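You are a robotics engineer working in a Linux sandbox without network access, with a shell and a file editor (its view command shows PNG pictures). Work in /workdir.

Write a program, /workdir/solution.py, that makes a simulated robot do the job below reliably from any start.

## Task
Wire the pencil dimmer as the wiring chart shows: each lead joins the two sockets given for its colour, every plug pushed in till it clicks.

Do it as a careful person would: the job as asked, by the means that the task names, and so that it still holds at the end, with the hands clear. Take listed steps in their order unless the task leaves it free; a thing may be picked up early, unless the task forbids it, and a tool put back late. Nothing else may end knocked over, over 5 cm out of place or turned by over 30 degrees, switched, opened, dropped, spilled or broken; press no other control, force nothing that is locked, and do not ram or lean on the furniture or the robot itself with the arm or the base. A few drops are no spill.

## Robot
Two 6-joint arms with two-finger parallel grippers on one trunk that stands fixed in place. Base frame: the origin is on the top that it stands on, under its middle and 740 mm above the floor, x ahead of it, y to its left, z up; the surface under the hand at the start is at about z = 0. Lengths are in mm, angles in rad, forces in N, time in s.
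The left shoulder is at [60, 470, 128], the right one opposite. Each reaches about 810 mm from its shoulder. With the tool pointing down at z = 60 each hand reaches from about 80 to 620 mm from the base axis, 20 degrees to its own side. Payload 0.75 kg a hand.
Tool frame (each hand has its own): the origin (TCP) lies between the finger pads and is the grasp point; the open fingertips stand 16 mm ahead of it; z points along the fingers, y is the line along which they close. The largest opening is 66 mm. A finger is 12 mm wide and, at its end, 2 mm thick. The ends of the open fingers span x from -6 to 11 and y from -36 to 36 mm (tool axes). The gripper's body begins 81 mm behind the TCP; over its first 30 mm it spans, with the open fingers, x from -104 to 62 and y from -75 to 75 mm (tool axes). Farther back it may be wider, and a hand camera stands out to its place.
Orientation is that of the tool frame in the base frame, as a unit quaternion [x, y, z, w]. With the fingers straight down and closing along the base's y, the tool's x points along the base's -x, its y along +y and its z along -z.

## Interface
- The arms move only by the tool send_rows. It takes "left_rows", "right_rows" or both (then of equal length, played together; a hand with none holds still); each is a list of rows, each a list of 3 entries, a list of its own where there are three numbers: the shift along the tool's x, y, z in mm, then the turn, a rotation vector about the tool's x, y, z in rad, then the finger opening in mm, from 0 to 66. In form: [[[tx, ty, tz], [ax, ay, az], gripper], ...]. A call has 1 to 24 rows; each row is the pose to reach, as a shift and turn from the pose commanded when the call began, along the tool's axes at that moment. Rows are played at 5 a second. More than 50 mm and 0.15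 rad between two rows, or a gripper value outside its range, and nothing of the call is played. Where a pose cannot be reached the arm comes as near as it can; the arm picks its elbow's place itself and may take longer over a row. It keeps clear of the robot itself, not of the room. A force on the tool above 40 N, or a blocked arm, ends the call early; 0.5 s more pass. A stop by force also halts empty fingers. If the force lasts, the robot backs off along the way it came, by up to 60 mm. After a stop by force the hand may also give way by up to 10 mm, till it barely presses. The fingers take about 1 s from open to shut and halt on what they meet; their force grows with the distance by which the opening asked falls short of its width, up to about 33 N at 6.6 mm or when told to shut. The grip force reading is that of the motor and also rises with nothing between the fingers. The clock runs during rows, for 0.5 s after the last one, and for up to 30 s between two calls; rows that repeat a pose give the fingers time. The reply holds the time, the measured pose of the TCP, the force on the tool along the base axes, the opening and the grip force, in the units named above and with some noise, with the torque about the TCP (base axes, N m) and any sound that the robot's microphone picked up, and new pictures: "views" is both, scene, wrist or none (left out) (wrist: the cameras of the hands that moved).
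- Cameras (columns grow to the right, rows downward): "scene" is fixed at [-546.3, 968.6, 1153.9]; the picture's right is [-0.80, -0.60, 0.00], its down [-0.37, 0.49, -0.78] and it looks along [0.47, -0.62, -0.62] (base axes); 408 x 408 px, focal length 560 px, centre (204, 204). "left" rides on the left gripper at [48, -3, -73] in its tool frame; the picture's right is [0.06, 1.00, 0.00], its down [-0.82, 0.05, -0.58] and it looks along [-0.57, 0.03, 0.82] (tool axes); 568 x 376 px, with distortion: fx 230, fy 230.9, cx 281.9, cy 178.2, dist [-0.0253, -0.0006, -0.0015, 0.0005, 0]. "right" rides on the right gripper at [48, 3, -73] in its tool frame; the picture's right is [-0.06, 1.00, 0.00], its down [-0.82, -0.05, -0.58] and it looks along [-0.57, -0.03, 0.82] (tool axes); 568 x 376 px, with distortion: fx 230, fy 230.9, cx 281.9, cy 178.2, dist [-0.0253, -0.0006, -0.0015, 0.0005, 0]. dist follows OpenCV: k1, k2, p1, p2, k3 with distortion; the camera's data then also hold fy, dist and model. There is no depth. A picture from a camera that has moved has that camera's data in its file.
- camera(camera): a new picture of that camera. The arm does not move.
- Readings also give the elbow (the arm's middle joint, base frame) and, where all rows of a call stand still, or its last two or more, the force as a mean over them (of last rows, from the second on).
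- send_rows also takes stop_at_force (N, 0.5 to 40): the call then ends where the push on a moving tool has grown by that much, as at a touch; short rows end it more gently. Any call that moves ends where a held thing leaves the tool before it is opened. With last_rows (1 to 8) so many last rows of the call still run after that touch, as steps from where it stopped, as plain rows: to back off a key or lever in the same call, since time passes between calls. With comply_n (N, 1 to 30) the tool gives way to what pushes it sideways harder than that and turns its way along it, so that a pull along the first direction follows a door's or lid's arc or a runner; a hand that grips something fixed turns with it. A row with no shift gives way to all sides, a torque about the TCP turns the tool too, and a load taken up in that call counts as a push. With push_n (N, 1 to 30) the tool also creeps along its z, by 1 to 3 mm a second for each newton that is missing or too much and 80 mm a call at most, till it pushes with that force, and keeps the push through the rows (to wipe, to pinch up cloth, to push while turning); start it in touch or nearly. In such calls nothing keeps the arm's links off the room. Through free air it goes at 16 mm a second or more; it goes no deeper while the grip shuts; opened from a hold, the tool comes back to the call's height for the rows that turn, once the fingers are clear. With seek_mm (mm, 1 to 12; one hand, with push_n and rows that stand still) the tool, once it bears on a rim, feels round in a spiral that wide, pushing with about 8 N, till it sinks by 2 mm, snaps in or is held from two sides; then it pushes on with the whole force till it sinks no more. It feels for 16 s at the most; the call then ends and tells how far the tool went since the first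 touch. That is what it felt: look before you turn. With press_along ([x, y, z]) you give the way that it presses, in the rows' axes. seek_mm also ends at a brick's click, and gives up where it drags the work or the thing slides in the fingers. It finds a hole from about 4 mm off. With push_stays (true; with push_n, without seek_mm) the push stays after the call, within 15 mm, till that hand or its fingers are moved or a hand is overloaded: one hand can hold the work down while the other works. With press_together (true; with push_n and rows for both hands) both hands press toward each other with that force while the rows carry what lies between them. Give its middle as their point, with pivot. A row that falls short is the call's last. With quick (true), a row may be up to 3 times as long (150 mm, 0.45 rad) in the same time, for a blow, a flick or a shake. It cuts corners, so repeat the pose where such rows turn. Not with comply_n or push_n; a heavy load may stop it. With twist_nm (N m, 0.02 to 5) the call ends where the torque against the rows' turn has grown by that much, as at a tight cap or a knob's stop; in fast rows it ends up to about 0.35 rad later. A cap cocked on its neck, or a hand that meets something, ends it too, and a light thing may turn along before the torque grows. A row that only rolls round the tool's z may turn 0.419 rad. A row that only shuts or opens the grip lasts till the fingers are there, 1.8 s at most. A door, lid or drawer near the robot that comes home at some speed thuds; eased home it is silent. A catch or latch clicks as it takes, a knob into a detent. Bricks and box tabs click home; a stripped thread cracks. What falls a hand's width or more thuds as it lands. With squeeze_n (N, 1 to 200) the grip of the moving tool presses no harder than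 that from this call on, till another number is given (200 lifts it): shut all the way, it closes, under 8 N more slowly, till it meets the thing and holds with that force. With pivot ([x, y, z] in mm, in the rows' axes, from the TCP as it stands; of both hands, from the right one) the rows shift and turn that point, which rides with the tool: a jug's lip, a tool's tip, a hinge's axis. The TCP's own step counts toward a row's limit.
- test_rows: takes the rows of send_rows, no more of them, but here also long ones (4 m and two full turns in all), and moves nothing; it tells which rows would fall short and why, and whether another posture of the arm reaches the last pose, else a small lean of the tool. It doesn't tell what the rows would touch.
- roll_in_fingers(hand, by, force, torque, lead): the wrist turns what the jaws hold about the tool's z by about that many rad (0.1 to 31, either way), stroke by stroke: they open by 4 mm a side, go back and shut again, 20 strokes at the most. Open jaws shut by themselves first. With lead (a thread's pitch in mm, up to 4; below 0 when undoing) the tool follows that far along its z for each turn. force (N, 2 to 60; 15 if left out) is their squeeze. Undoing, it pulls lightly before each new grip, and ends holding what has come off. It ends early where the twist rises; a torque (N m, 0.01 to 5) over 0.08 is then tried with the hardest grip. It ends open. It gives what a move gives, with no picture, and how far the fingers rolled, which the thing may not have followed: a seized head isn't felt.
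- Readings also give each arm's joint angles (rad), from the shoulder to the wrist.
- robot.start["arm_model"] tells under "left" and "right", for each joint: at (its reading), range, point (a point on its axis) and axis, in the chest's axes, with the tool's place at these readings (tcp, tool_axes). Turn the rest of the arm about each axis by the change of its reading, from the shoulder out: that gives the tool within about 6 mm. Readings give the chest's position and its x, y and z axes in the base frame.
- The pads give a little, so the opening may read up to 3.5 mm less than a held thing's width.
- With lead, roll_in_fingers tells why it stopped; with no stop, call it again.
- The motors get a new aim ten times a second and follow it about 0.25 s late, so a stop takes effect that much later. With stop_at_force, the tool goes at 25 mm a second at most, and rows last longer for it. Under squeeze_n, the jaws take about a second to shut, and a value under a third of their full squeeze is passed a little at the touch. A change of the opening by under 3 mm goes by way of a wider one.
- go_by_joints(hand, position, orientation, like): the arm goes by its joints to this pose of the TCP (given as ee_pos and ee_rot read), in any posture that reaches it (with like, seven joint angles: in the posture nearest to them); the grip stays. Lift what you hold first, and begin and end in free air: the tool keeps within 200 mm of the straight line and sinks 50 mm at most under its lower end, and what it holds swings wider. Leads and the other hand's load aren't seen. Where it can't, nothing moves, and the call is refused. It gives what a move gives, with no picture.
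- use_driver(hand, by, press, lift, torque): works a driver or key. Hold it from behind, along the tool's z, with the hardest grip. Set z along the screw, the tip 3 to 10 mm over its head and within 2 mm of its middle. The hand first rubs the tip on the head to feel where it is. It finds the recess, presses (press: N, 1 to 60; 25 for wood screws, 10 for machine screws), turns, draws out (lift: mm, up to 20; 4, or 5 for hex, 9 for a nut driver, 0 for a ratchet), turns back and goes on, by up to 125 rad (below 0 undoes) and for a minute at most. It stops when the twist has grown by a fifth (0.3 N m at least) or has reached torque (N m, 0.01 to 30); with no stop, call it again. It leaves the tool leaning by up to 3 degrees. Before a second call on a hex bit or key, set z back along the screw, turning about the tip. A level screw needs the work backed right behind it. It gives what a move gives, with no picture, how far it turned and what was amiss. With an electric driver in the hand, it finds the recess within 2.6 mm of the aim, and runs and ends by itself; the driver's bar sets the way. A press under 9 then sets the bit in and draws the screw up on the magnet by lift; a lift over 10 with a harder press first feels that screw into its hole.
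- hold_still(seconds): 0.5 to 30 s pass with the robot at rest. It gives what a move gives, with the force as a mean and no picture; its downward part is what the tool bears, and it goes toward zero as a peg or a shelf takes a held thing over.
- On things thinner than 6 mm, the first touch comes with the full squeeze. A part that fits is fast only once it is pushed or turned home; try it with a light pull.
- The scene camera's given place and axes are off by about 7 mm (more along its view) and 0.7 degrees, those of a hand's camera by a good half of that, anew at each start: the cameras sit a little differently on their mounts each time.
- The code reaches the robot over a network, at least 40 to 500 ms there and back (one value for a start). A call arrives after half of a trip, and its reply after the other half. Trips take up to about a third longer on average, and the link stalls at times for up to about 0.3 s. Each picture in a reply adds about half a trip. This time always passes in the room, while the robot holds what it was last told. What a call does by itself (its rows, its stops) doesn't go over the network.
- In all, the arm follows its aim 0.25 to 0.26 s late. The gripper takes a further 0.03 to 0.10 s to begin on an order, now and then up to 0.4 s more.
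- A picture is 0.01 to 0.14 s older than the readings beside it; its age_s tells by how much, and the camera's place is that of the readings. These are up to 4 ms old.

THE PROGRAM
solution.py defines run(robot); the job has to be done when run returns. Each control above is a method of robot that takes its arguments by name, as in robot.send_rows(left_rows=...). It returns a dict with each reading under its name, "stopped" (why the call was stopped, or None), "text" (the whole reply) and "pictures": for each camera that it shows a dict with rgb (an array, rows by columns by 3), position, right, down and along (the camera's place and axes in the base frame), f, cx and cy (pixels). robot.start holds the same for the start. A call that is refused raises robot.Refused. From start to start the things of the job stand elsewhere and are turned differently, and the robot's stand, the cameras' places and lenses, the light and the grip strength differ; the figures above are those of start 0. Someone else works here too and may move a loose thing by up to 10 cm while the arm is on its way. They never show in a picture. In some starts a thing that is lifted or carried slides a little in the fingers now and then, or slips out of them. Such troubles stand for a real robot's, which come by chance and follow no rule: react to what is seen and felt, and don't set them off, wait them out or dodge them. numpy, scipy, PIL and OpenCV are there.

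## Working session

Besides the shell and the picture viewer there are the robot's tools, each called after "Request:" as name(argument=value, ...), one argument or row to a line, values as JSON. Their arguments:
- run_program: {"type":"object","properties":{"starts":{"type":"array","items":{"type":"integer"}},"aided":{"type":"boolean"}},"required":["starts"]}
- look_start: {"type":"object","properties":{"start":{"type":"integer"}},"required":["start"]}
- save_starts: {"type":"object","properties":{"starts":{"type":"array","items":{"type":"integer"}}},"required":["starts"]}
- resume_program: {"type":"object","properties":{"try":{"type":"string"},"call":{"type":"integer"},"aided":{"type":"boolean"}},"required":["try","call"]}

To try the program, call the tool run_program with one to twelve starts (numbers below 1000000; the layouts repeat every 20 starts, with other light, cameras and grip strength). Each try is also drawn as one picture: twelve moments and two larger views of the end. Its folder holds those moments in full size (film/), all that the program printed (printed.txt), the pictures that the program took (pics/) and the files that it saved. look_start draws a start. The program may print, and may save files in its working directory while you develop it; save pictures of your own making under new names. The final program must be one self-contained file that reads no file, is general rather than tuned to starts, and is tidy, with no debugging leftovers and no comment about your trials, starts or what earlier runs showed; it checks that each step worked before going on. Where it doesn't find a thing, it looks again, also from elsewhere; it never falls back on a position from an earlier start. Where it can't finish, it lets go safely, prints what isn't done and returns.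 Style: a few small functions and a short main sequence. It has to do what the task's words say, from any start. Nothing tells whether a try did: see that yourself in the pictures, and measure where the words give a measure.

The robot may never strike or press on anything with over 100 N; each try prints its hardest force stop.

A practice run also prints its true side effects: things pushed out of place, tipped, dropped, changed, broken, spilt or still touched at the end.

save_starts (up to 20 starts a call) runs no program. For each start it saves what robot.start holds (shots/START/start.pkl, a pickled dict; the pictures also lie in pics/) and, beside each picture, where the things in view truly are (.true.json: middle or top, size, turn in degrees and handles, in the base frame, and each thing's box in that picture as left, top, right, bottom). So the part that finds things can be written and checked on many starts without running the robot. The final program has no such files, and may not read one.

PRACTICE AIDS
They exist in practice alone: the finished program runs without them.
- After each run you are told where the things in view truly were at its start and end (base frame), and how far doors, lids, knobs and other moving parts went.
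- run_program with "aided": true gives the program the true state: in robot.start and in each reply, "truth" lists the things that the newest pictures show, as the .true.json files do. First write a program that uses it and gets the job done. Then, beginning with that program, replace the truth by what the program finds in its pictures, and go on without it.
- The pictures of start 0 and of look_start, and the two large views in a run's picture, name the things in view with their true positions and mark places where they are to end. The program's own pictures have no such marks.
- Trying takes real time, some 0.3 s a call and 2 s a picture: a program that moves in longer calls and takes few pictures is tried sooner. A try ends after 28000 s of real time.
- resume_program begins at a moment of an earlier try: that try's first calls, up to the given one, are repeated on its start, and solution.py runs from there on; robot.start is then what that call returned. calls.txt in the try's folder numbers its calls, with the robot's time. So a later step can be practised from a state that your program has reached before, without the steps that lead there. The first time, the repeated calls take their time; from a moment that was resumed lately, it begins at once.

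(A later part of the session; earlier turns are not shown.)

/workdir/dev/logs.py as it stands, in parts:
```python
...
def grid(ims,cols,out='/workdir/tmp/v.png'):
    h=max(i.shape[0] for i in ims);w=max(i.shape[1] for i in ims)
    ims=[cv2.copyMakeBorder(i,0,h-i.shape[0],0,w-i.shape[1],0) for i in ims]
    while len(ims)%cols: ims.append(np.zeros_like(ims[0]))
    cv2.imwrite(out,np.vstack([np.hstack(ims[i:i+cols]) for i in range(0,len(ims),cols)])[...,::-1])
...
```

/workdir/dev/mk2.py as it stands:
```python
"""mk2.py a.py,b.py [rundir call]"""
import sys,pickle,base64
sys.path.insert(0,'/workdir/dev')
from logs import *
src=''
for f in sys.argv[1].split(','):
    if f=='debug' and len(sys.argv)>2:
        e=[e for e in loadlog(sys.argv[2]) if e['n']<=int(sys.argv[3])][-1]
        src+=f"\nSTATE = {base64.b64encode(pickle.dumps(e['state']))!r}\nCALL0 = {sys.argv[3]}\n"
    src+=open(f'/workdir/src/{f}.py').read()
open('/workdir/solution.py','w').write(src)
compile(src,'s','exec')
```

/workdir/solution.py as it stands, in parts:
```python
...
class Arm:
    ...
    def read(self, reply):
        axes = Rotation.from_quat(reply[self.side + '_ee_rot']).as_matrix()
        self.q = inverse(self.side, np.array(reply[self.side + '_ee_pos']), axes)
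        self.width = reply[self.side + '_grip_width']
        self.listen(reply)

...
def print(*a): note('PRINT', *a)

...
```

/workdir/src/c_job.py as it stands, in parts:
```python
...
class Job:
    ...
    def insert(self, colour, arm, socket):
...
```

```bash
cd /workdir && python3 dev/mk2.py a_arm,b_see,c_job && cp solution.py tmp/final_v3.py && cp -r src tmp/src_037 && wc solution.py && grep -nE 'truth|open\(|pickle|note\(|debug|trial|TODO' solution.py; python3 - <<'E'
import ast,re
s=open('/workdir/solution.py').read(); t=ast.parse(s)
names=[n.name for n in ast.walk(t) if isinstance(n,(ast.FunctionDef,ast.ClassDef))]+[x.id for n in t.body if isinstance(n,ast.Assign) for tt in n.targets for x in ast.walk(tt) if isinstance(x,ast.Name)]
print('unused',[n for n in names if len(re.findall(r'\b'+n+r'\b',s))<2])
print('longest',sorted([(n.end_lineno-n.lineno+1,n.name) for n in ast.walk(t) if isinstance(n,ast.FunctionDef)])[-5:], max(map(len,s.split('\n'))))
E
grep -nE '#' solution.py | grep -v -- '-----' | cut -c1-170
```

```text
 1110  7037 54250 solution.py
unused []
longest [(18, 'take_plug'), (22, 'pick_up'), (24, 'find_plug'), (24, 'step'), (26, 'learn')] 143
15:# The arms.
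25:# What each arm learns from its pictures, and how far off each value may be beforehand.
30:# Where an arm looks from to learn them: x, y toward its own side, z, heading and tilt.
33:# The kit.
432:# Blocks: middle x and y, half sizes, top. Table, board and panel; the panel's parts and the bins beside the board.
470:# Hue, its tolerance and the least saturation of each colour.
473:# Edges on one half of a plug: way from its middle toward the tip, to the side and toward the camera; their outward
474:# normal (first two parts); how much the plug's colour counts just inside and just outside of them.
587:# What a hand holds: a plug's middle and axis in the hand's axes, or one of these.
591:SEEMS_NEARER = 1.  # blur makes a held plug look this much nearer to the camera than it is
746:        self.seated = {}  # the colour of the plug that stands in each socket
747:        self.clicked = {}  # whether that plug has clicked
750:        self.survey = []  # views of the lying leads
751:        self.tried = []  # places where no plug could be picked up
752:        self.setbacks = 0  # since the last step that worked
753:        self.latest = None  # the arm that last took hold of the lead
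983:        arm.held = None  # not to be lifted after a setback
```

Request:
run_program(
  starts=[501,503,504,505,506,507,511,513,514,516,518,519],
)

```text
start 501: the program ran to its end; ended at 966 s after 641 calls; force stops 0; side effects: none; picture: runs/037_start501/film.png
truly, at the start (base frame, mm): red patch lead middle [231.0, 239.0, 15.0]; red banana plug middle [210.0, 146.0, 18.0], turned 178.0 degrees; red banana plug middle [252.0, 146.0, 18.0], turned 178.0 degrees; yellow patch lead middle [230.0, -430.0, 15.0]; yellow banana plug middle [209.0, -337.0, 18.0], turned 178.0 degrees; yellow banana plug middle [251.0, -337.0, 18.0], turned 178.0 degrees; green patch lead middle [329.0, 239.0, 15.0]; green banana plug middle [308.0, 146.0, 18.0], turned 178.0 degrees; green banana plug middle [350.0, 146.0, 18.0], turned 178.0 degrees; blue patch lead middle [328.0, -430.0, 15.0]; blue banana plug middle [307.0, -337.0, 18.0], turned 178.0 degrees; blue banana plug middle [349.0, -337.0, 18.0], turned 178.0 degrees; orange patch lead middle [427.0, 239.0, 15.0]; orange banana plug middle [406.0, 146.0, 18.0], turned 178.0 degrees; orange banana plug middle [448.0, 146.0, 18.0], turned 178.0 degrees; black patch lead middle [425.0, -430.0, 15.0]
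truly, at the end (base frame, mm): red patch lead middle [337.0, 29.0, 118.0]; red banana plug middle [360.0, 55.0, 46.0], turned 150.0 degrees; red banana plug middle [296.0, 55.0, 46.0], turned -92.0 degrees; yellow patch lead middle [338.0, -75.0, 85.0]; yellow banana plug middle [296.0, -5.0, 46.0], turned 141.0 degrees; yellow banana plug middle [296.0, -125.0, 46.0], turned 1.0 degrees; green patch lead middle [323.0, -124.0, 68.0]; green banana plug middle [296.0, -65.0, 46.0], turned 178.0 degrees; green banana plug middle [296.0, -185.0, 46.0], turned -9.0 degrees; blue patch lead middle [339.0, -218.0, 117.0]; blue banana plug middle [360.0, -245.0, 46.0], turned 25.0 degrees; blue banana plug middle [296.0, -245.0, 46.0], turned -72.0 degrees; orange patch lead middle [398.0, -121.0, 65.0]; orange banana plug middle [360.0, -65.0, 46.0], turned 150.0 degrees; orange banana plug middle [360.0, -185.0, 46.0], turned -10.0 degrees; black patch lead middle [396.0, -75.0, 68.0]
Not wired: nothing

start 503: the program ran to its end; ended at 845 s after 624 calls; force stops 0; side effects: none; picture: runs/037_start503/film.png
truly, at the start (base frame, mm): red patch lead middle [240.0, 239.0, 15.0]; red banana plug middle [217.0, 146.0, 18.0], turned 177.0 degrees; red banana plug middle [259.0, 145.0, 18.0], turned 177.0 degrees; yellow patch lead middle [228.0, -430.0, 15.0]; yellow banana plug middle [209.0, -337.0, 18.0], turned 177.0 degrees; yellow banana plug middle [251.0, -338.0, 18.0], turned 177.0 degrees; green patch lead middle [338.0, 237.0, 15.0]; green banana plug middle [315.0, 144.0, 18.0], turned 177.0 degrees; green banana plug middle [357.0, 144.0, 18.0], turned 177.0 degrees; blue patch lead middle [326.0, -432.0, 15.0]; blue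 banana plug middle [307.0, -339.0, 18.0], turned 177.0 degrees; blue banana plug middle [349.0, -339.0, 18.0], turned 177.0 degrees; orange patch lead middle [435.0, 235.0, 15.0]; orange banana plug middle [413.0, 143.0, 18.0], turned 177.0 degrees; orange banana plug middle [455.0, 142.0, 18.0], turned 177.0 degrees; black patch lead middle [424.0, -434.0, 15.0]
truly, at the end (base frame, mm): red patch lead middle [342.0, 27.0, 118.0]; red banana plug middle [366.0, 52.0, 46.0], turned 148.0 degrees; red banana plug middle [302.0, 53.0, 46.0], turned -93.0 degrees; yellow patch lead middle [341.0, -77.0, 86.0]; yellow banana plug middle [301.0, -7.0, 46.0], turned 146.0 degrees; yellow banana plug middle [299.0, -127.0, 46.0], turned 0.0 degrees; green patch lead middle [332.0, -128.0, 68.0]; green banana plug middle [300.0, -67.0, 46.0], turned 179.0 degrees; green banana plug middle [298.0, -187.0, 46.0], turned -19.0 degrees; blue patch lead middle [337.0, -227.0, 124.0]; blue banana plug middle [361.0, -248.0, 46.0], turned 26.0 degrees; blue banana plug middle [297.0, -247.0, 46.0], turned -91.0 degrees; orange patch lead middle [401.0, -125.0, 66.0]; orange banana plug middle [364.0, -68.0, 46.0], turned 149.0 degrees; orange banana plug middle [362.0, -188.0, 46.0], turned -14.0 degrees; black patch lead middle [391.0, -92.0, 82.0]
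Not wired: nothing

start 504: the program ran to its end; ended at 950 s after 614 calls; force stops 0; side effects: none; picture: runs/037_start504/film.png
truly, at the start (base frame, mm): red patch lead middle [237.0, 240.0, 15.0]; red banana plug middle [216.0, 147.0, 18.0], turned 178.0 degrees; red banana plug middle [258.0, 147.0, 18.0], turned 178.0 degrees; yellow patch lead middle [237.0, -429.0, 15.0]; yellow banana plug middle [216.0, -336.0, 18.0], turned 178.0 degrees; yellow banana plug middle [258.0, -336.0, 18.0], turned 178.0 degrees; green patch lead middle [335.0, 240.0, 15.0]; green banana plug middle [314.0, 147.0, 18.0], turned 178.0 degrees; green banana plug middle [356.0, 147.0, 18.0], turned 178.0 degrees; blue patch lead middle [335.0, -430.0, 15.0]; blue banana plug middle [314.0, -336.0, 18.0], turned 178.0 degrees; blue banana plug middle [356.0, -336.0, 18.0], turned 178.0 degrees; orange patch lead middle [433.0, 240.0, 15.0]; orange banana plug middle [412.0, 147.0, 18.0], turned 178.0 degrees; orange banana plug middle [454.0, 147.0, 18.0], turned 178.0 degrees; black patch lead middle [433.0, -429.0, 15.0]
truly, at the end (base frame, mm): red patch lead middle [331.0, 61.0, 126.0]; red banana plug middle [302.0, 56.0, 46.0], turned -25.0 degrees; red banana plug middle [366.0, 56.0, 46.0], turned 148.0 degrees; yellow patch lead middle [343.0, -75.0, 86.0]; yellow banana plug middle [302.0, -5.0, 46.0], turned 147.0 degrees; yellow banana plug middle [302.0, -125.0, 46.0], turned 1.0 degrees; green patch lead middle [330.0, -124.0, 68.0]; green banana plug middle [302.0, -65.0, 46.0], turned 179.0 degrees; green banana plug middle [303.0, -185.0, 46.0], turned -12.0 degrees; blue patch lead middle [345.0, -218.0, 117.0]; blue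 banana plug middle [367.0, -245.0, 46.0], turned 26.0 degrees; blue banana plug middle [303.0, -245.0, 46.0], turned -72.0 degrees; orange patch lead middle [405.0, -121.0, 65.0]; orange banana plug middle [366.0, -65.0, 46.0], turned 149.0 degrees; orange banana plug middle [367.0, -185.0, 46.0], turned -13.0 degrees; black patch lead middle [391.0, -87.0, 76.0]
Not wired: nothing

start 505: the program ran to its end; ended at 983 s after 705 calls; force stops 0; side effects: none; picture: runs/037_start505/film.png
truly, at the start (base frame, mm): red patch lead middle [237.0, 290.0, 15.0]; red banana plug middle [216.0, 197.0, 18.0], turned 178.0 degrees; red banana plug middle [258.0, 197.0, 18.0], turned 178.0 degrees; yellow patch lead middle [237.0, -379.0, 15.0]; yellow banana plug middle [216.0, -286.0, 18.0], turned 178.0 degrees; yellow banana plug middle [258.0, -286.0, 18.0], turned 178.0 degrees; green patch lead middle [335.0, 290.0, 15.0]; green banana plug middle [314.0, 197.0, 18.0], turned 178.0 degrees; green banana plug middle [356.0, 197.0, 18.0], turned 178.0 degrees; blue patch lead middle [335.0, -380.0, 15.0]; blue banana plug middle [314.0, -286.0, 18.0], turned 178.0 degrees; blue banana plug middle [356.0, -286.0, 18.0], turned 178.0 degrees; orange patch lead middle [433.0, 290.0, 15.0]; orange banana plug middle [412.0, 197.0, 18.0], turned 178.0 degrees; orange banana plug middle [454.0, 197.0, 18.0], turned 178.0 degrees; black patch lead middle [433.0, -379.0, 15.0]
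truly, at the end (base frame, mm): red patch lead middle [325.0, 125.0, 111.0]; red banana plug middle [303.0, 104.0, 46.0], turned -3.0 degrees; red banana plug middle [367.0, 105.0, 46.0], turned 148.0 degrees; yellow patch lead middle [332.0, -24.0, 66.0]; yellow banana plug middle [303.0, -76.0, 46.0], turned 139.0 degrees; yellow banana plug middle [303.0, 45.0, 46.0], turned -126.0 degrees; green patch lead middle [330.0, -74.0, 68.0]; green banana plug middle [303.0, -15.0, 46.0], turned 179.0 degrees; green banana plug middle [303.0, -136.0, 46.0], turned -13.0 degrees; blue patch lead middle [344.0, -168.0, 120.0]; blue banana plug middle [367.0, -196.0, 46.0], turned 26.0 degrees; blue banana plug middle [303.0, -195.0, 46.0], turned -61.0 degrees; orange patch lead middle [404.0, -71.0, 65.0]; orange banana plug middle [367.0, -15.0, 46.0], turned 149.0 degrees; orange banana plug middle [367.0, -135.0, 46.0], turned -12.0 degrees; black patch lead middle [402.0, -27.0, 70.0]
Not wired: nothing

start 506: the program ran to its end; ended at 1115 s after 671 calls; force stops 0; side effects: none; picture: runs/037_start506/film.png
truly, at the start (base frame, mm): red patch lead middle [237.0, 190.0, 15.0]; red banana plug middle [216.0, 97.0, 18.0], turned 178.0 degrees; red banana plug middle [258.0, 97.0, 18.0], turned 178.0 degrees; yellow patch lead middle [237.0, -479.0, 15.0]; yellow banana plug middle [216.0, -386.0, 18.0], turned 178.0 degrees; yellow banana plug middle [258.0, -386.0, 18.0], turned 178.0 degrees; green patch lead middle [335.0, 190.0, 15.0]; green banana plug middle [314.0, 97.0, 18.0], turned 178.0 degrees; green banana plug middle [356.0, 97.0, 18.0], turned 178.0 degrees; blue patch lead middle [335.0, -480.0, 15.0]; blue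 banana plug middle [314.0, -386.0, 18.0], turned 178.0 degrees; blue banana plug middle [356.0, -386.0, 18.0], turned 178.0 degrees; orange patch lead middle [433.0, 190.0, 15.0]; orange banana plug middle [412.0, 97.0, 18.0], turned 178.0 degrees; orange banana plug middle [454.0, 97.0, 18.0], turned 178.0 degrees; black patch lead middle [433.0, -479.0, 15.0]
truly, at the end (base frame, mm): red patch lead middle [345.0, -26.0, 113.0]; red banana plug middle [367.0, 6.0, 46.0], turned 149.0 degrees; red banana plug middle [302.0, 6.0, 46.0], turned -142.0 degrees; yellow patch lead middle [342.0, -126.0, 87.0]; yellow banana plug middle [303.0, -54.0, 46.0], turned 146.0 degrees; yellow banana plug middle [302.0, -174.0, 46.0], turned 2.0 degrees; green patch lead middle [328.0, -176.0, 67.0]; green banana plug middle [302.0, -114.0, 46.0], turned 150.0 degrees; green banana plug middle [302.0, -234.0, 46.0], turned -12.0 degrees; blue patch lead middle [348.0, -263.0, 110.0]; blue banana plug middle [366.0, -294.0, 46.0], turned 20.0 degrees; blue banana plug middle [302.0, -294.0, 46.0], turned -48.0 degrees; orange patch lead middle [398.0, -179.0, 64.0]; orange banana plug middle [366.0, -114.0, 46.0], turned 147.0 degrees; orange banana plug middle [366.0, -234.0, 46.0], turned 13.0 degrees; black patch lead middle [389.0, -137.0, 76.0]
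green lead: the plug has shifted in the fingers
Not wired: nothing

start 507: the program ran to its end; ended at 1044 s after 651 calls; force stops 0; side effects: none; picture: runs/037_start507/film.png
truly, at the start (base frame, mm): red patch lead middle [229.0, 235.0, 15.0]; red banana plug middle [208.0, 142.0, 18.0], turned 178.0 degrees; red banana plug middle [250.0, 142.0, 18.0], turned 178.0 degrees; yellow patch lead middle [229.0, -434.0, 15.0]; yellow banana plug middle [208.0, -341.0, 18.0], turned 178.0 degrees; yellow banana plug middle [250.0, -341.0, 18.0], turned 178.0 degrees; green patch lead middle [327.0, 235.0, 15.0]; green banana plug middle [306.0, 142.0, 18.0], turned 178.0 degrees; green banana plug middle [348.0, 142.0, 18.0], turned 178.0 degrees; blue patch lead middle [327.0, -434.0, 15.0]; blue banana plug middle [306.0, -341.0, 18.0], turned 178.0 degrees; blue banana plug middle [348.0, -341.0, 18.0], turned 178.0 degrees; orange patch lead middle [425.0, 235.0, 15.0]; orange banana plug middle [404.0, 142.0, 18.0], turned 178.0 degrees; orange banana plug middle [446.0, 142.0, 18.0], turned 178.0 degrees; black patch lead middle [425.0, -434.0, 15.0]
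truly, at the end (base frame, mm): red patch lead middle [337.0, 17.0, 110.0]; red banana plug middle [359.0, 50.0, 46.0], turned 149.0 degrees; red banana plug middle [295.0, 51.0, 46.0], turned -165.0 degrees; yellow patch lead middle [337.0, -79.0, 85.0]; yellow banana plug middle [295.0, -10.0, 46.0], turned 146.0 degrees; yellow banana plug middle [295.0, -130.0, 46.0], turned 0.0 degrees; green patch lead middle [322.0, -128.0, 68.0]; green banana plug middle [295.0, -70.0, 46.0], turned 180.0 degrees; green banana plug middle [295.0, -190.0, 46.0], turned -11.0 degrees; blue patch lead middle [336.0, -223.0, 118.0]; blue banana plug middle [359.0, -250.0, 46.0], turned 27.0 degrees; blue banana plug middle [295.0, -250.0, 46.0], turned -74.0 degrees; orange patch lead middle [397.0, -127.0, 65.0]; orange banana plug middle [359.0, -70.0, 46.0], turned 148.0 degrees; orange banana plug middle [359.0, -190.0, 46.0], turned -13.0 degrees; black patch lead middle [395.0, -79.0, 67.0]
Not wired: nothing

start 511: the program ran to its end; ended at 1191 s after 927 calls; force stops 1, the hardest at 40 N; side effects: none; picture: runs/037_start511/film.png
truly, at the start (base frame, mm): red patch lead middle [237.0, 190.0, 15.0]; red banana plug middle [216.0, 97.0, 18.0], turned 178.0 degrees; red banana plug middle [258.0, 97.0, 18.0], turned 178.0 degrees; yellow patch lead middle [237.0, -479.0, 15.0]; yellow banana plug middle [216.0, -386.0, 18.0], turned 178.0 degrees; yellow banana plug middle [258.0, -386.0, 18.0], turned 178.0 degrees; green patch lead middle [335.0, 190.0, 15.0]; green banana plug middle [314.0, 97.0, 18.0], turned 178.0 degrees; green banana plug middle [356.0, 97.0, 18.0], turned 178.0 degrees; blue patch lead middle [335.0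, -480.0, 15.0]; blue banana plug middle [314.0, -386.0, 18.0], turned 178.0 degrees; blue banana plug middle [356.0, -386.0, 18.0], turned 178.0 degrees; orange patch lead middle [433.0, 190.0, 15.0]; orange banana plug middle [412.0, 97.0, 18.0], turned 178.0 degrees; orange banana plug middle [454.0, 97.0, 18.0], turned 178.0 degrees; black patch lead middle [433.0, -479.0, 15.0]
truly, at the end (base frame, mm): red patch lead middle [338.0, -5.0, 128.0]; red banana plug middle [302.0, 4.0, 46.0], turned -54.0 degrees; red banana plug middle [366.0, 4.0, 46.0], turned 149.0 degrees; yellow patch lead middle [344.0, -126.0, 85.0]; yellow banana plug middle [302.0, -56.0, 46.0], turned 144.0 degrees; yellow banana plug middle [302.0, -176.0, 46.0], turned 2.0 degrees; green patch lead middle [326.0, -183.0, 65.0]; green banana plug middle [302.0, -116.0, 46.0], turned 96.0 degrees; green banana plug middle [302.0, -236.0, 46.0], turned -20.0 degrees; blue patch lead middle [341.0, -272.0, 120.0]; blue banana plug middle [367.0, -296.0, 46.0], turned 22.0 degrees; blue banana plug middle [303.0, -295.0, 46.0], turned -86.0 degrees; orange patch lead middle [403.0, -172.0, 65.0]; orange banana plug middle [366.0, -116.0, 46.0], turned 148.0 degrees; orange banana plug middle [367.0, -236.0, 46.0], turned 3.0 degrees; black patch lead middle [393.0, -139.0, 81.0]
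blue lead: stopped in row 1 (right hand): the force on the tool passed its limit at 40 N (the readings are from after the stop); the commanded pose is now the measured one
Not wired: socket 12 (its plug may be loose)

start 513: the program ran to its end; ended at 892 s after 624 calls; force stops 0; side effects: none; picture: runs/037_start513/film.png
truly, at the start (base frame, mm): red patch lead middle [237.0, 240.0, 15.0]; red banana plug middle [216.0, 147.0, 18.0], turned 178.0 degrees; red banana plug middle [258.0, 147.0, 18.0], turned 178.0 degrees; yellow patch lead middle [237.0, -429.0, 15.0]; yellow banana plug middle [216.0, -336.0, 18.0], turned 178.0 degrees; yellow banana plug middle [258.0, -336.0, 18.0], turned 178.0 degrees; green patch lead middle [335.0, 240.0, 15.0]; green banana plug middle [314.0, 147.0, 18.0], turned 178.0 degrees; green banana plug middle [356.0, 147.0, 18.0], turned 178.0 degrees; blue patch lead middle [335.0, -430.0, 15.0]; blue banana plug middle [314.0, -336.0, 18.0], turned 178.0 degrees; blue banana plug middle [356.0, -336.0, 18.0], turned 178.0 degrees; orange patch lead middle [433.0, 240.0, 15.0]; orange banana plug middle [412.0, 147.0, 18.0], turned 178.0 degrees; orange banana plug middle [454.0, 147.0, 18.0], turned 178.0 degrees; black patch lead middle [433.0, -429.0, 15.0]
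truly, at the end (base frame, mm): red patch lead middle [341.0, 31.0, 126.0]; red banana plug middle [366.0, 55.0, 46.0], turned 149.0 degrees; red banana plug middle [302.0, 55.0, 46.0], turned -111.0 degrees; yellow patch lead middle [345.0, -74.0, 85.0]; yellow banana plug middle [302.0, -5.0, 46.0], turned 147.0 degrees; yellow banana plug middle [302.0, -125.0, 46.0], turned 0.0 degrees; green patch lead middle [330.0, -123.0, 68.0]; green banana plug middle [302.0, -65.0, 46.0], turned 179.0 degrees; green banana plug middle [302.0, -185.0, 46.0], turned -12.0 degrees; blue patch lead middle [343.0, -219.0, 121.0]; blue banana plug middle [366.0, -245.0, 46.0], turned 25.0 degrees; blue banana plug middle [302.0, -245.0, 46.0], turned -73.0 degrees; orange patch lead middle [404.0, -121.0, 65.0]; orange banana plug middle [366.0, -65.0, 46.0], turned 149.0 degrees; orange banana plug middle [366.0, -185.0, 46.0], turned -15.0 degrees; black patch lead middle [403.0, -74.0, 68.0]
Not wired: nothing

start 514: the program ran to its end; ended at 932 s after 681 calls; force stops 0; side effects: none; picture: runs/037_start514/film.png
truly, at the start (base frame, mm): red patch lead middle [228.0, 238.0, 15.0]; red banana plug middle [207.0, 145.0, 18.0], turned 178.0 degrees; red banana plug middle [249.0, 145.0, 18.0], turned 178.0 degrees; yellow patch lead middle [226.0, -431.0, 15.0]; yellow banana plug middle [205.0, -338.0, 18.0], turned 178.0 degrees; yellow banana plug middle [247.0, -338.0, 18.0], turned 178.0 degrees; green patch lead middle [326.0, 237.0, 15.0]; green banana plug middle [305.0, 144.0, 18.0], turned 178.0 degrees; green banana plug middle [347.0, 144.0, 18.0], turned 178.0 degrees; blue patch lead middle [324.0, -432.0, 15.0]; blue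 banana plug middle [303.0, -339.0, 18.0], turned 178.0 degrees; blue banana plug middle [345.0, -339.0, 18.0], turned 178.0 degrees; orange patch lead middle [424.0, 237.0, 15.0]; orange banana plug middle [403.0, 144.0, 18.0], turned 178.0 degrees; orange banana plug middle [445.0, 144.0, 18.0], turned 178.0 degrees; black patch lead middle [422.0, -432.0, 15.0]
truly, at the end (base frame, mm): red patch lead middle [336.0, 22.0, 114.0]; red banana plug middle [357.0, 53.0, 46.0], turned 148.0 degrees; red banana plug middle [293.0, 53.0, 46.0], turned -141.0 degrees; yellow patch lead middle [336.0, -75.0, 85.0]; yellow banana plug middle [293.0, -7.0, 46.0], turned 147.0 degrees; yellow banana plug middle [293.0, -127.0, 46.0], turned 1.0 degrees; green patch lead middle [315.0, -135.0, 65.0]; green banana plug middle [293.0, -67.0, 46.0], turned 92.0 degrees; green banana plug middle [292.0, -187.0, 46.0], turned -13.0 degrees; blue patch lead middle [331.0, -225.0, 122.0]; blue banana plug middle [356.0, -247.0, 46.0], turned 27.0 degrees; blue banana plug middle [292.0, -247.0, 46.0], turned -87.0 degrees; orange patch lead middle [394.0, -124.0, 65.0]; orange banana plug middle [357.0, -67.0, 46.0], turned 148.0 degrees; orange banana plug middle [356.0, -187.0, 46.0], turned -13.0 degrees; black patch lead middle [393.0, -76.0, 68.0]
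Not wired: nothing

start 516: the program ran to its end; ended at 1003 s after 642 calls; force stops 0; side effects: none; picture: runs/037_start516/film.png
truly, at the start (base frame, mm): red patch lead middle [237.0, 240.0, 15.0]; red banana plug middle [216.0, 146.0, 18.0], turned 178.0 degrees; red banana plug middle [258.0, 146.0, 18.0], turned 178.0 degrees; yellow patch lead middle [237.0, -430.0, 15.0]; yellow banana plug middle [216.0, -336.0, 18.0], turned 178.0 degrees; yellow banana plug middle [258.0, -336.0, 18.0], turned 178.0 degrees; green patch lead middle [335.0, 240.0, 15.0]; green banana plug middle [314.0, 146.0, 18.0], turned 178.0 degrees; green banana plug middle [356.0, 146.0, 18.0], turned 178.0 degrees; blue patch lead middle [335.0, -430.0, 15.0]; blue banana plug middle [314.0, -336.0, 18.0], turned 178.0 degrees; blue banana plug middle [356.0, -336.0, 18.0], turned 178.0 degrees; orange patch lead middle [433.0, 240.0, 15.0]; orange banana plug middle [412.0, 146.0, 18.0], turned 178.0 degrees; orange banana plug middle [454.0, 146.0, 18.0], turned 178.0 degrees; black patch lead middle [433.0, -430.0, 15.0]
truly, at the end (base frame, mm): red patch lead middle [345.0, 21.0, 110.0]; red banana plug middle [367.0, 55.0, 46.0], turned 147.0 degrees; red banana plug middle [303.0, 55.0, 46.0], turned -163.0 degrees; yellow patch lead middle [345.0, -75.0, 85.0]; yellow banana plug middle [303.0, -5.0, 46.0], turned 147.0 degrees; yellow banana plug middle [303.0, -125.0, 46.0], turned 1.0 degrees; green patch lead middle [334.0, -124.0, 68.0]; green banana plug middle [303.0, -65.0, 46.0], turned 180.0 degrees; green banana plug middle [303.0, -185.0, 46.0], turned -14.0 degrees; blue patch lead middle [342.0, -221.0, 117.0];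 blue banana plug middle [367.0, -245.0, 46.0], turned 25.0 degrees; blue banana plug middle [303.0, -245.0, 46.0], turned -95.0 degrees; orange patch lead middle [405.0, -122.0, 65.0]; orange banana plug middle [367.0, -65.0, 46.0], turned 148.0 degrees; orange banana plug middle [367.0, -185.0, 46.0], turned -14.0 degrees; black patch lead middle [403.0, -74.0, 68.0]
Not wired: nothing

start 518: the program ran to its end; ended at 926 s after 632 calls; force stops 0; side effects: none; picture: runs/037_start518/film.png
truly, at the start (base frame, mm): red patch lead middle [237.0, 240.0, 15.0]; red banana plug middle [216.0, 147.0, 18.0], turned 178.0 degrees; red banana plug middle [258.0, 147.0, 18.0], turned 178.0 degrees; yellow patch lead middle [237.0, -429.0, 15.0]; yellow banana plug middle [216.0, -336.0, 18.0], turned 178.0 degrees; yellow banana plug middle [258.0, -336.0, 18.0], turned 178.0 degrees; green patch lead middle [335.0, 240.0, 15.0]; green banana plug middle [314.0, 147.0, 18.0], turned 178.0 degrees; green banana plug middle [356.0, 147.0, 18.0], turned 178.0 degrees; blue patch lead middle [335.0, -430.0, 15.0]; blue banana plug middle [314.0, -336.0, 18.0], turned 178.0 degrees; blue banana plug middle [356.0, -336.0, 18.0], turned 178.0 degrees; orange patch lead middle [433.0, 240.0, 15.0]; orange banana plug middle [412.0, 147.0, 18.0], turned 178.0 degrees; orange banana plug middle [454.0, 147.0, 18.0], turned 178.0 degrees; black patch lead middle [433.0, -429.0, 15.0]
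truly, at the end (base frame, mm): red patch lead middle [343.0, 23.0, 116.0]; red banana plug middle [366.0, 55.0, 46.0], turned 148.0 degrees; red banana plug middle [302.0, 55.0, 46.0], turned -167.0 degrees; yellow patch lead middle [345.0, -73.0, 85.0]; yellow banana plug middle [302.0, -5.0, 46.0], turned 147.0 degrees; yellow banana plug middle [302.0, -125.0, 46.0], turned 2.0 degrees; green patch lead middle [331.0, -124.0, 68.0]; green banana plug middle [302.0, -65.0, 46.0], turned 179.0 degrees; green banana plug middle [302.0, -185.0, 46.0], turned -13.0 degrees; blue patch lead middle [342.0, -220.0, 123.0]; blue banana plug middle [366.0, -245.0, 46.0], turned 24.0 degrees; blue banana plug middle [302.0, -245.0, 46.0], turned -70.0 degrees; orange patch lead middle [404.0, -122.0, 65.0]; orange banana plug middle [366.0, -65.0, 46.0], turned 148.0 degrees; orange banana plug middle [366.0, -185.0, 46.0], turned -15.0 degrees; black patch lead middle [403.0, -74.0, 67.0]
Not wired: nothing

start 519: the program ran to its end; ended at 916 s after 661 calls; force stops 0; side effects: none; picture: runs/037_start519/film.png
truly, at the start (base frame, mm): red patch lead middle [237.0, 190.0, 15.0]; red banana plug middle [216.0, 97.0, 18.0], turned 178.0 degrees; red banana plug middle [258.0, 97.0, 18.0], turned 178.0 degrees; yellow patch lead middle [237.0, -479.0, 15.0]; yellow banana plug middle [258.0, -386.0, 18.0], turned 178.0 degrees; green patch lead middle [335.0, 190.0, 15.0]; green banana plug middle [314.0, 97.0, 18.0], turned 178.0 degrees; green banana plug middle [356.0, 97.0, 18.0], turned 178.0 degrees; blue patch lead middle [335.0, -480.0, 15.0]; blue banana plug middle [314.0, -386.0, 18.0], turned 178.0 degrees; blue banana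 plug middle [356.0, -386.0, 18.0], turned 178.0 degrees; orange patch lead middle [433.0, 190.0, 15.0]; orange banana plug middle [412.0, 97.0, 18.0], turned 178.0 degrees; orange banana plug middle [454.0, 97.0, 18.0], turned 178.0 degrees; black patch lead middle [433.0, -479.0, 15.0]; black banana plug middle [412.0, -386.0, 18.0], turned 178.0 degrees
truly, at the end (base frame, mm): red patch lead middle [344.0, -27.0, 111.0]; red banana plug middle [366.0, 6.0, 46.0], turned 149.0 degrees; red banana plug middle [302.0, 6.0, 46.0], turned -141.0 degrees; yellow patch lead middle [345.0, -123.0, 85.0]; yellow banana plug middle [302.0, -54.0, 46.0], turned 147.0 degrees; yellow banana plug middle [302.0, -174.0, 46.0], turned 2.0 degrees; green patch lead middle [326.0, -181.0, 65.0]; green banana plug middle [302.0, -114.0, 46.0], turned 96.0 degrees; green banana plug middle [302.0, -234.0, 46.0], turned -20.0 degrees; blue patch lead middle [343.0, -260.0, 110.0]; blue banana plug middle [367.0, -294.0, 46.0], turned 39.0 degrees; blue banana plug middle [303.0, -294.0, 46.0], turned -16.0 degrees; orange patch lead middle [404.0, -172.0, 65.0]; orange banana plug middle [366.0, -114.0, 46.0], turned 148.0 degrees; orange banana plug middle [366.0, -234.0, 46.0], turned -17.0 degrees; black patch lead middle [403.0, -123.0, 67.0]
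Not wired: nothing
```

```bash
cd /workdir && for d in runs/037_*; do echo "$d: $(cat $d/printed.txt | cut -c1-140 | tr '\n' '|')"; done
```

```text
runs/037_start501: Not wired: nothing|
runs/037_start503: Not wired: nothing|
runs/037_start504: Not wired: nothing|
runs/037_start505: Not wired: nothing|
runs/037_start506: green lead: the plug has shifted in the fingers|Not wired: nothing|
runs/037_start507: Not wired: nothing|
runs/037_start511: blue lead: stopped in row 1 (right hand): the force on the tool passed its limit at 40 N (the readings are from after the stop); the command|Not wired: socket 12 (its plug may be loose)|
runs/037_start513: Not wired: nothing|
runs/037_start514: Not wired: nothing|
runs/037_start516: Not wired: nothing|
runs/037_start518: Not wired: nothing|
runs/037_start519: Not wired: nothing|
```

```bash
cd /workdir && n=$(grep -n hold_still runs/037_start511/calls.txt | head -1 | cut -d: -f1); echo $n; sed -n "$((n-52)),$((n+8))p" runs/037_start511/calls.txt | cut -c1-80 | awk '{printf "%s:%s:%s  ", $1,$2,substr($4,1,4)} END {print ""}'; ls runs/037_start511/pics | wc -l; ls runs/037_start511/pics | tail -150 | tr '\n' ' ' | sed 's/\.png//g' | cut -c1-2200
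```

```text
548
496:697.5:send  497:698.5:send  498:699.3:send  499:700.1:send  500:701.0:send  501:702.0:send  502:703.0:send  503:703.8:send  504:705.0:send  505:705.8:send  506:706.8:send  507:708.2:send  508:709.7:send  509:711.7:send  510:713.5:send  511:715.6:send  512:716.1:came  513:718.8:send  514:719.3:came  515:723.5:send  516:724.0:came  517:727.9:send  518:728.4:came  519:729.6:send  520:730.7:send  521:731.5:send  522:732.8:send  523:734.0:send  524:735.1:send  525:739.2:send  526:740.0:send  527:740.5:came  528:741.3:send  529:741.8:came  530:742.6:send  531:743.1:came  532:744.3:send  533:745.1:send  534:745.9:send  535:746.7:send  536:747.5:send  537:748.2:send  538:749.0:send  539:749.8:send  540:750.6:send  541:751.4:send  542:752.2:send  543:753.0:send  544:754.8:send  545:755.6:send  546:756.5:send  547:757.8:send  548:758.9:hold  549:759.6:go_b  550:760.7:hold  551:761.5:go_b  552:762.2:send  553:763.2:send  554:764.3:hold  555:765.1:go_b  556:767.9:send  
354
575_right.json 575_right 577_right.json 577_right 579_right.json 579_right 615_left.json 615_left 617_left.json 617_left 619_left.json 619_left 621_left.json 621_left 623_left.json 623_left 625_left.json 625_left 628_right.json 628_right 630_right.json 630_right 632_right.json 632_right 634_right.json 634_right 636_right.json 636_right 638_right.json 638_right 643_left.json 643_left 645_left.json 645_left 648_left.json 648_left 660_right.json 660_right 662_right.json 662_right 664_right.json 664_right 666_right.json 666_right 669_right.json 669_right 678_left.json 678_left 680_left.json 680_left 682_left.json 682_left 704_left.json 704_left 706_left.json 706_left 708_left.json 708_left 711_left.json 711_left 720_left.json 720_left 722_left.json 722_left 724_left.json 724_left 747_left.json 747_left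 749_left.json 749_left 751_left.json 751_left 753_left.json 753_left 755_left.json 755_left 757_left.json 757_left 761_right.json 761_right 763_right.json 763_right 765_right.json 765_right 767_right.json 767_right 769_right.json 769_right 771_right.json 771_right 775_right.json 775_right 777_right.json 777_right 827_left.json 827_left 829_left.json 829_left 831_left.json 831_left 833_left.json 833_left 835_left.json 835_left 837_left.json 837_left 840_right.json 840_right 842_right.json 842_right 844_right.json 844_right 846_right.json 846_right 848_right.json 848_right 850_right.json 850_right 854_right.json 854_right 856_right.json 856_right 906_left.json 906_left 908_left.json 908_left 910_left.json 910_left 912_left.json 912_left 914_left.json 914_left 916_left.json 916_left 919_right.json 919_right 921_right.json 921_right 923_right.json 923_right 925_right.json 925_right 928_right.json 928_right 930_right.json 930_right 934_right.json 934_right 936_right.json 936_right 
```

View /workdir/runs/037_start511/film.png

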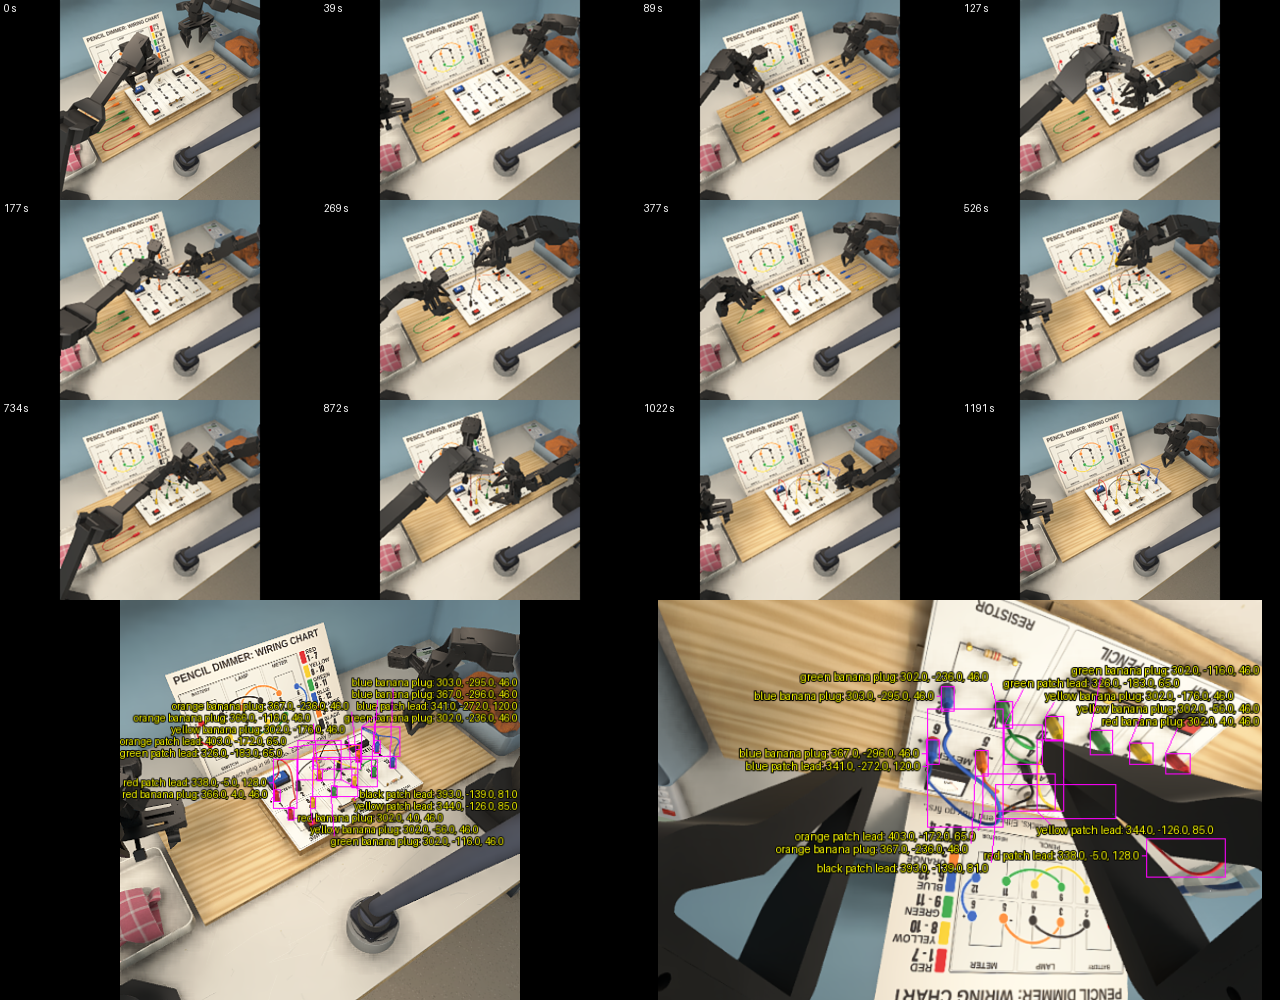

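```bash
cd /workdir && cat > tmp/fz2.py <<'E'
import re,glob,sys,numpy as np
for pat in ('025','030','032','036'):
    rows=[]
    for d in sorted(glob.glob(f'runs/{pat}_*')):
        for l in open(d+'/notes.txt'):
            m=re.search(r'F \[\s*(-?\d+)\s+(-?\d+)\s+(-?\d+)\]',l)
            if m and 'secure' not in l and 'press_again' not in l:
                rows.append((np.linalg.norm([int(x) for x in m.groups()]),d[14:],re.sub(r'\s+',' ',l)[:135],'push_home' in l))
    P=[r[0] for r in rows if r[3]]
    print(pat,len(P),np.percentile(P,[50,90,99,100]).round(1))
    for r in sorted(rows,reverse=True)[:7]: print('   %.0f'%r[0],*r[1:3])
E
python3 tmp/fz2.py
```

```text
025 400 [13.2 18.8 23.6 26.3]
   33 209 2 calibrate.go_near.go L 3.2 [-20. 102.6 153.3] lag [ -2 21 -28 -3 11 -3] F [-14 27 -13] w 65.9 
   33 209 4 calibrate.go_near.go L 6.7 [-18.6 99.7 96.7] lag [ -1 -34 14 -3 -10 8] F [ 16 -28 6] w 65.9 
   32 211 8 calibrate.go_near.go L 13.2 [ 0.5 151.3 93.2] lag [ 1 19 -21 -11 11 -2] F [-20 23 -8] w 66.0 
   31 206 29 look_around.go_near.go L 48.7 [-10.4 151.6 179.5] lag [ 0 9 -1 -2 -3 -4] F [-12 26 -12] w 66.0 
   31 206 8 calibrate.go_near.go L 12.8 [ -0.3 150.3 95. ] lag [ 3 13 -5 -8 3 3] F [-19 23 -7] w 66.0 
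   30 218 4 calibrate.go_near.go L 7.2 [-18.5 99.3 93.8] lag [ 0 -43 23 -6 -15 6] F [ 15 -26 5] w 66.0 
   30 211 2 calibrate.go_near.go L 3.1 [-36.6 137. 154.1] lag [ 2 1 13 -9 -10 3] F [-13 24 -12] w 66.0 
030 672 [13.2 19.9 24.9 27.6]
   34 307 4 calibrate.go_near.go L 7.0 [-19. 99. 94.7] lag [ 0 -38 17 -1 -10 12] F [ 15 -30 7] w 66.0 
   32 366 8 calibrate.go_near.go L 15.2 [ -1. 150.6 95.3] lag [ 4 19 -16 -9 7 2] F [-20 24 -8] w 66.0 
   32 211 8 calibrate.go_near.go L 13.0 [ 0. 151.2 93.2] lag [ 1 19 -22 -9 11 -2] F [-20 23 -8] w 66.0 
   31 211 2 calibrate.go_near.go L 3.0 [-36.9 137.6 154.2] lag [ 0 2 10 -6 -11 -1] F [-13 25 -13] w 66.0 
   30 211 29 look_around.go_near.go L 49.2 [ -9.5 151.9 177.6] lag [-2 6 -2 0 -3 -1] F [-14 24 -12] w 66.0 
   29 366 29 look_around.go_near.go L 56.9 [-12. 152.5 179.1] lag [ 1 20 -22 1 4 1] F [-11 24 -11] w 66.0 
   28 366 441 step.insert.move_both L 721.2 [ 19.2 -20.7 155.4] lag [ 7 4 8 -12 -9 4] F [-11 25 -7] w 1.0 
032 326 [11.6 20.1 25.8 28.3]
   34 411 265 enter.touch.nudge L 385.6 [-30.5 29.5 23.2] lag [ 1 -32 10 -6 0 2] F [ 5 -34 0] w 10.9 
   33 411 267 enter.touch.nudge L 387.4 [-30.4 29.8 24.3] lag [ -2 -33 17 -9 -5 2] F [ 8 -32 0] w 10.9 
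   32 411 281 step.insert.leave L 400.7 [-30.9 29.7 11.8] lag [ 0 -3 8 4 -5 -10] F [-5 32 -2] w 10.9 
   32 404 4 calibrate.go_near.go L 7.1 [-18.8 100.1 95.9] lag [ -2 -33 11 -1 -8 6] F [ 16 -27 8] w 66.0 
   32 317 867 unplug.hold_panel.press R 1149.2 [ 0.8 -61.9 1.5] lag [-5 30 24 3 -2 -8] F [ 5 4 31] w 0.0 
   31 411 261 enter.measure_grip.go L 382.1 [-28.7 31. 36.2] lag [ -3 -30 8 4 -1 -8] F [ 5 -31 0] w 10.9 
   31 411 284 rise.go_near.go L 404.1 [-72.7 34.9 143.9] lag [ 3 16 -23 -8 8 2] F [-4 30 -7] w 27.8 
036 761 [11.7 20.9 27.3 32.4]
   32 411 753 push_home.push_home.press L 1016.8 [35.2 27.4 19.9] lag [ 7 39 18 -32 13 18] F [ 6 -23 22] w 11.5 
   32 411 2 calibrate.go_near.go L 2.8 [-43.8 148.2 153.2] lag [ 0 25 -35 -5 10 0] F [-14 26 -13] w 65.9 
   32 411 261 step.insert.move_both L 393.1 [-32.3 31.8 114.4] lag [ 3 33 -56 -1 20 14] F [-5 31 -7] w 10.9 
   32 411 8 calibrate.go_near.go L 13.1 [ -0.3 150.8 93.5] lag [ 1 13 -11 -4 4 0] F [-21 23 -8] w 65.9 
   32 406 427 look_around.go_near.go L 673.7 [ -8.9 151.8 168.8] lag [ -5 2 -24 5 8 -2] F [-12 27 -12] w 65.8 
   32 404 2 calibrate.go_near.go L 3.2 [-23.4 108.5 153.9] lag [ 0 -6 25 -7 -12 -2] F [-16 25 -11] w 66.0 
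   31 406 279 release.go_near.go L 461.6 [-73. 33.3 29.3] lag [ -4 -39 6 -8 7 -4] F [ 3 -31 -3] w 27.7 
```

```bash
cd /workdir && for r in 036_start411 036_start406 030_start211; do echo $r; grep -E 'push_home.* R [0-9.]+ \[ *-[23][0-9.]+ +-1[45]' runs/$r/notes.txt | sed -E 's/^([0-9]+) [a-z_]+\./\1 /' | tr -s ' ' | cut -c1-125 | head -9; done; python3 - <<'E'
import cv2,glob,sys
sys.path.insert(0,'/workdir/dev')
from logs import grid
fs=[f for f in sorted(glob.glob('/workdir/runs/037_start511/pics/*.png')) if 568<=int(f.split('/')[-1][:3])<=600 or int(f.split('/')[-1][:3])in(777,)]
print([f[-13:] for f in fs])
grid([cv2.imread(f)[::-1,::-1,::-1].copy() for f in fs[-4:]],2)
E
```

```text
036_start411
561 push_home.press R 773.1 [ -26.8 -150.3 14. ] lag [-8 14 11 -2 -7 5] F [-2 4 15] w 10.9
562 push_home.press R 773.9 [ -27.1 -150.4 12.8] lag [ -9 14 12 10 -10 -5] F [5 2 9] w 11.0 heard: snap
563 push_home.press R 774.8 [ -27.1 -150.4 12.4] lag [ -8 17 15 12 -11 -5] F [ 2 5 15] w 11.0
564 push_home.regrip R 775.7 [ -27.2 -150.3 12.4] lag [-1 0 0 -1 0 5] F [2 1 2] w 11.0
565 regrip.grip R 777.0 [ -28.1 -151.9 10.9] lag [ 1 0 -2 -10 2 5] F [ 1 -4 2] w 17.9
566 regrip.grip R 778.1 [ -28.3 -150.2 11.7] lag [-3 0 -2 -2 2 -3] F [-1 -1 4] w 11.0
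567 push_home.press R 779.0 [ -28.2 -150.1 11.5] lag [-6 9 14 9 -7 -1] F [ 2 7 12] w 11.0
568 push_home.press R 779.8 [ -28.3 -149.9 11.4] lag [-8 13 18 18 -9 0] F [ 0 11 14] w 11.0
036_start406
556 push_home.press R 872.0 [ -31.7 -146.4 13.6] lag [ 2 16 7 1 -10 -12] F [ 1 -2 15] w 11.2 heard: snap
557 push_home.press R 873.0 [ -31.6 -146.3 12.3] lag [ 2 16 7 -16 -11 2] F [ 0 1 15] w 11.2
558 push_home.press R 874.0 [ -31.6 -146.3 12.3] lag [ 3 18 10 -19 -15 3] F [-1 -1 19] w 11.2
559 push_home.regrip R 875.0 [ -31.5 -146.3 12.2] lag [ 0 0 -1 -2 1 -1] F [-1 0 7] w 11.2
560 regrip.grip R 876.3 [ -31.6 -146.3 12.1] lag [ 0 0 -1 -2 1 -1] F [0 0 4] w 18.2
561 regrip.grip R 877.5 [ -31.7 -146.4 11.9] lag [-1 0 0 2 1 -4] F [0 0 5] w 11.2
562 push_home.press R 878.5 [ -31.6 -146.4 11.8] lag [ 2 15 11 -2 -11 -2] F [ 0 0 18] w 10.9
563 push_home.press R 879.5 [ -31.6 -146.4 11.8] lag [ 3 18 13 -11 -15 -2] F [ 2 -2 20] w 10.9
030_start211
534 push_home.press R 727.8 [ -30.6 -141.4 15.1] lag [ 7 18 13 -11 -19 5] F [-1 -4 16] w 11.0 heard: snap
535 push_home.press R 728.7 [ -31. -141.3 14.3] lag [ 5 22 15 -19 -20 8] F [ 0 -7 20] w 11.0
536 push_home.press R 729.6 [ -30.9 -141.1 13.9] lag [ 4 26 14 -33 -18 11] F [ 2 -8 19] w 11.2
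537 insert.push_home R 730.4 [ -30.6 -140.9 13.8] lag [-1 -1 0 -2 2 -2] F [-4 -5 -1] w 11.0
538 push_home.grip R 732.3 [ -30.9 -141. 13.8] lag [-1 0 1 3 2 -5] F [-3 2 1] w 18.0
539 push_home.grip R 733.3 [ -31. -141. 13.8] lag [ 0 -2 3 8 -2 -7] F [-3 2 1] w 11.0
540 push_home.press R 734.1 [ -30.9 -140.9 13.6] lag [ 5 20 15 -17 -17 10] F [ 1 0 13] w 11.0
541 push_home.press R 734.9 [ -30.6 -141. 13.3] lag [ 4 25 18 -25 -17 8] F [ 5 -5 17] w 11.0
542 insert.push_home R 735.7 [ -30.6 -140.9 13.2] lag [-1 1 0 0 1 -2] F [-5 -5 1] w 11.0
['575_right.png', '577_right.png', '579_right.png', '777_right.png']
```

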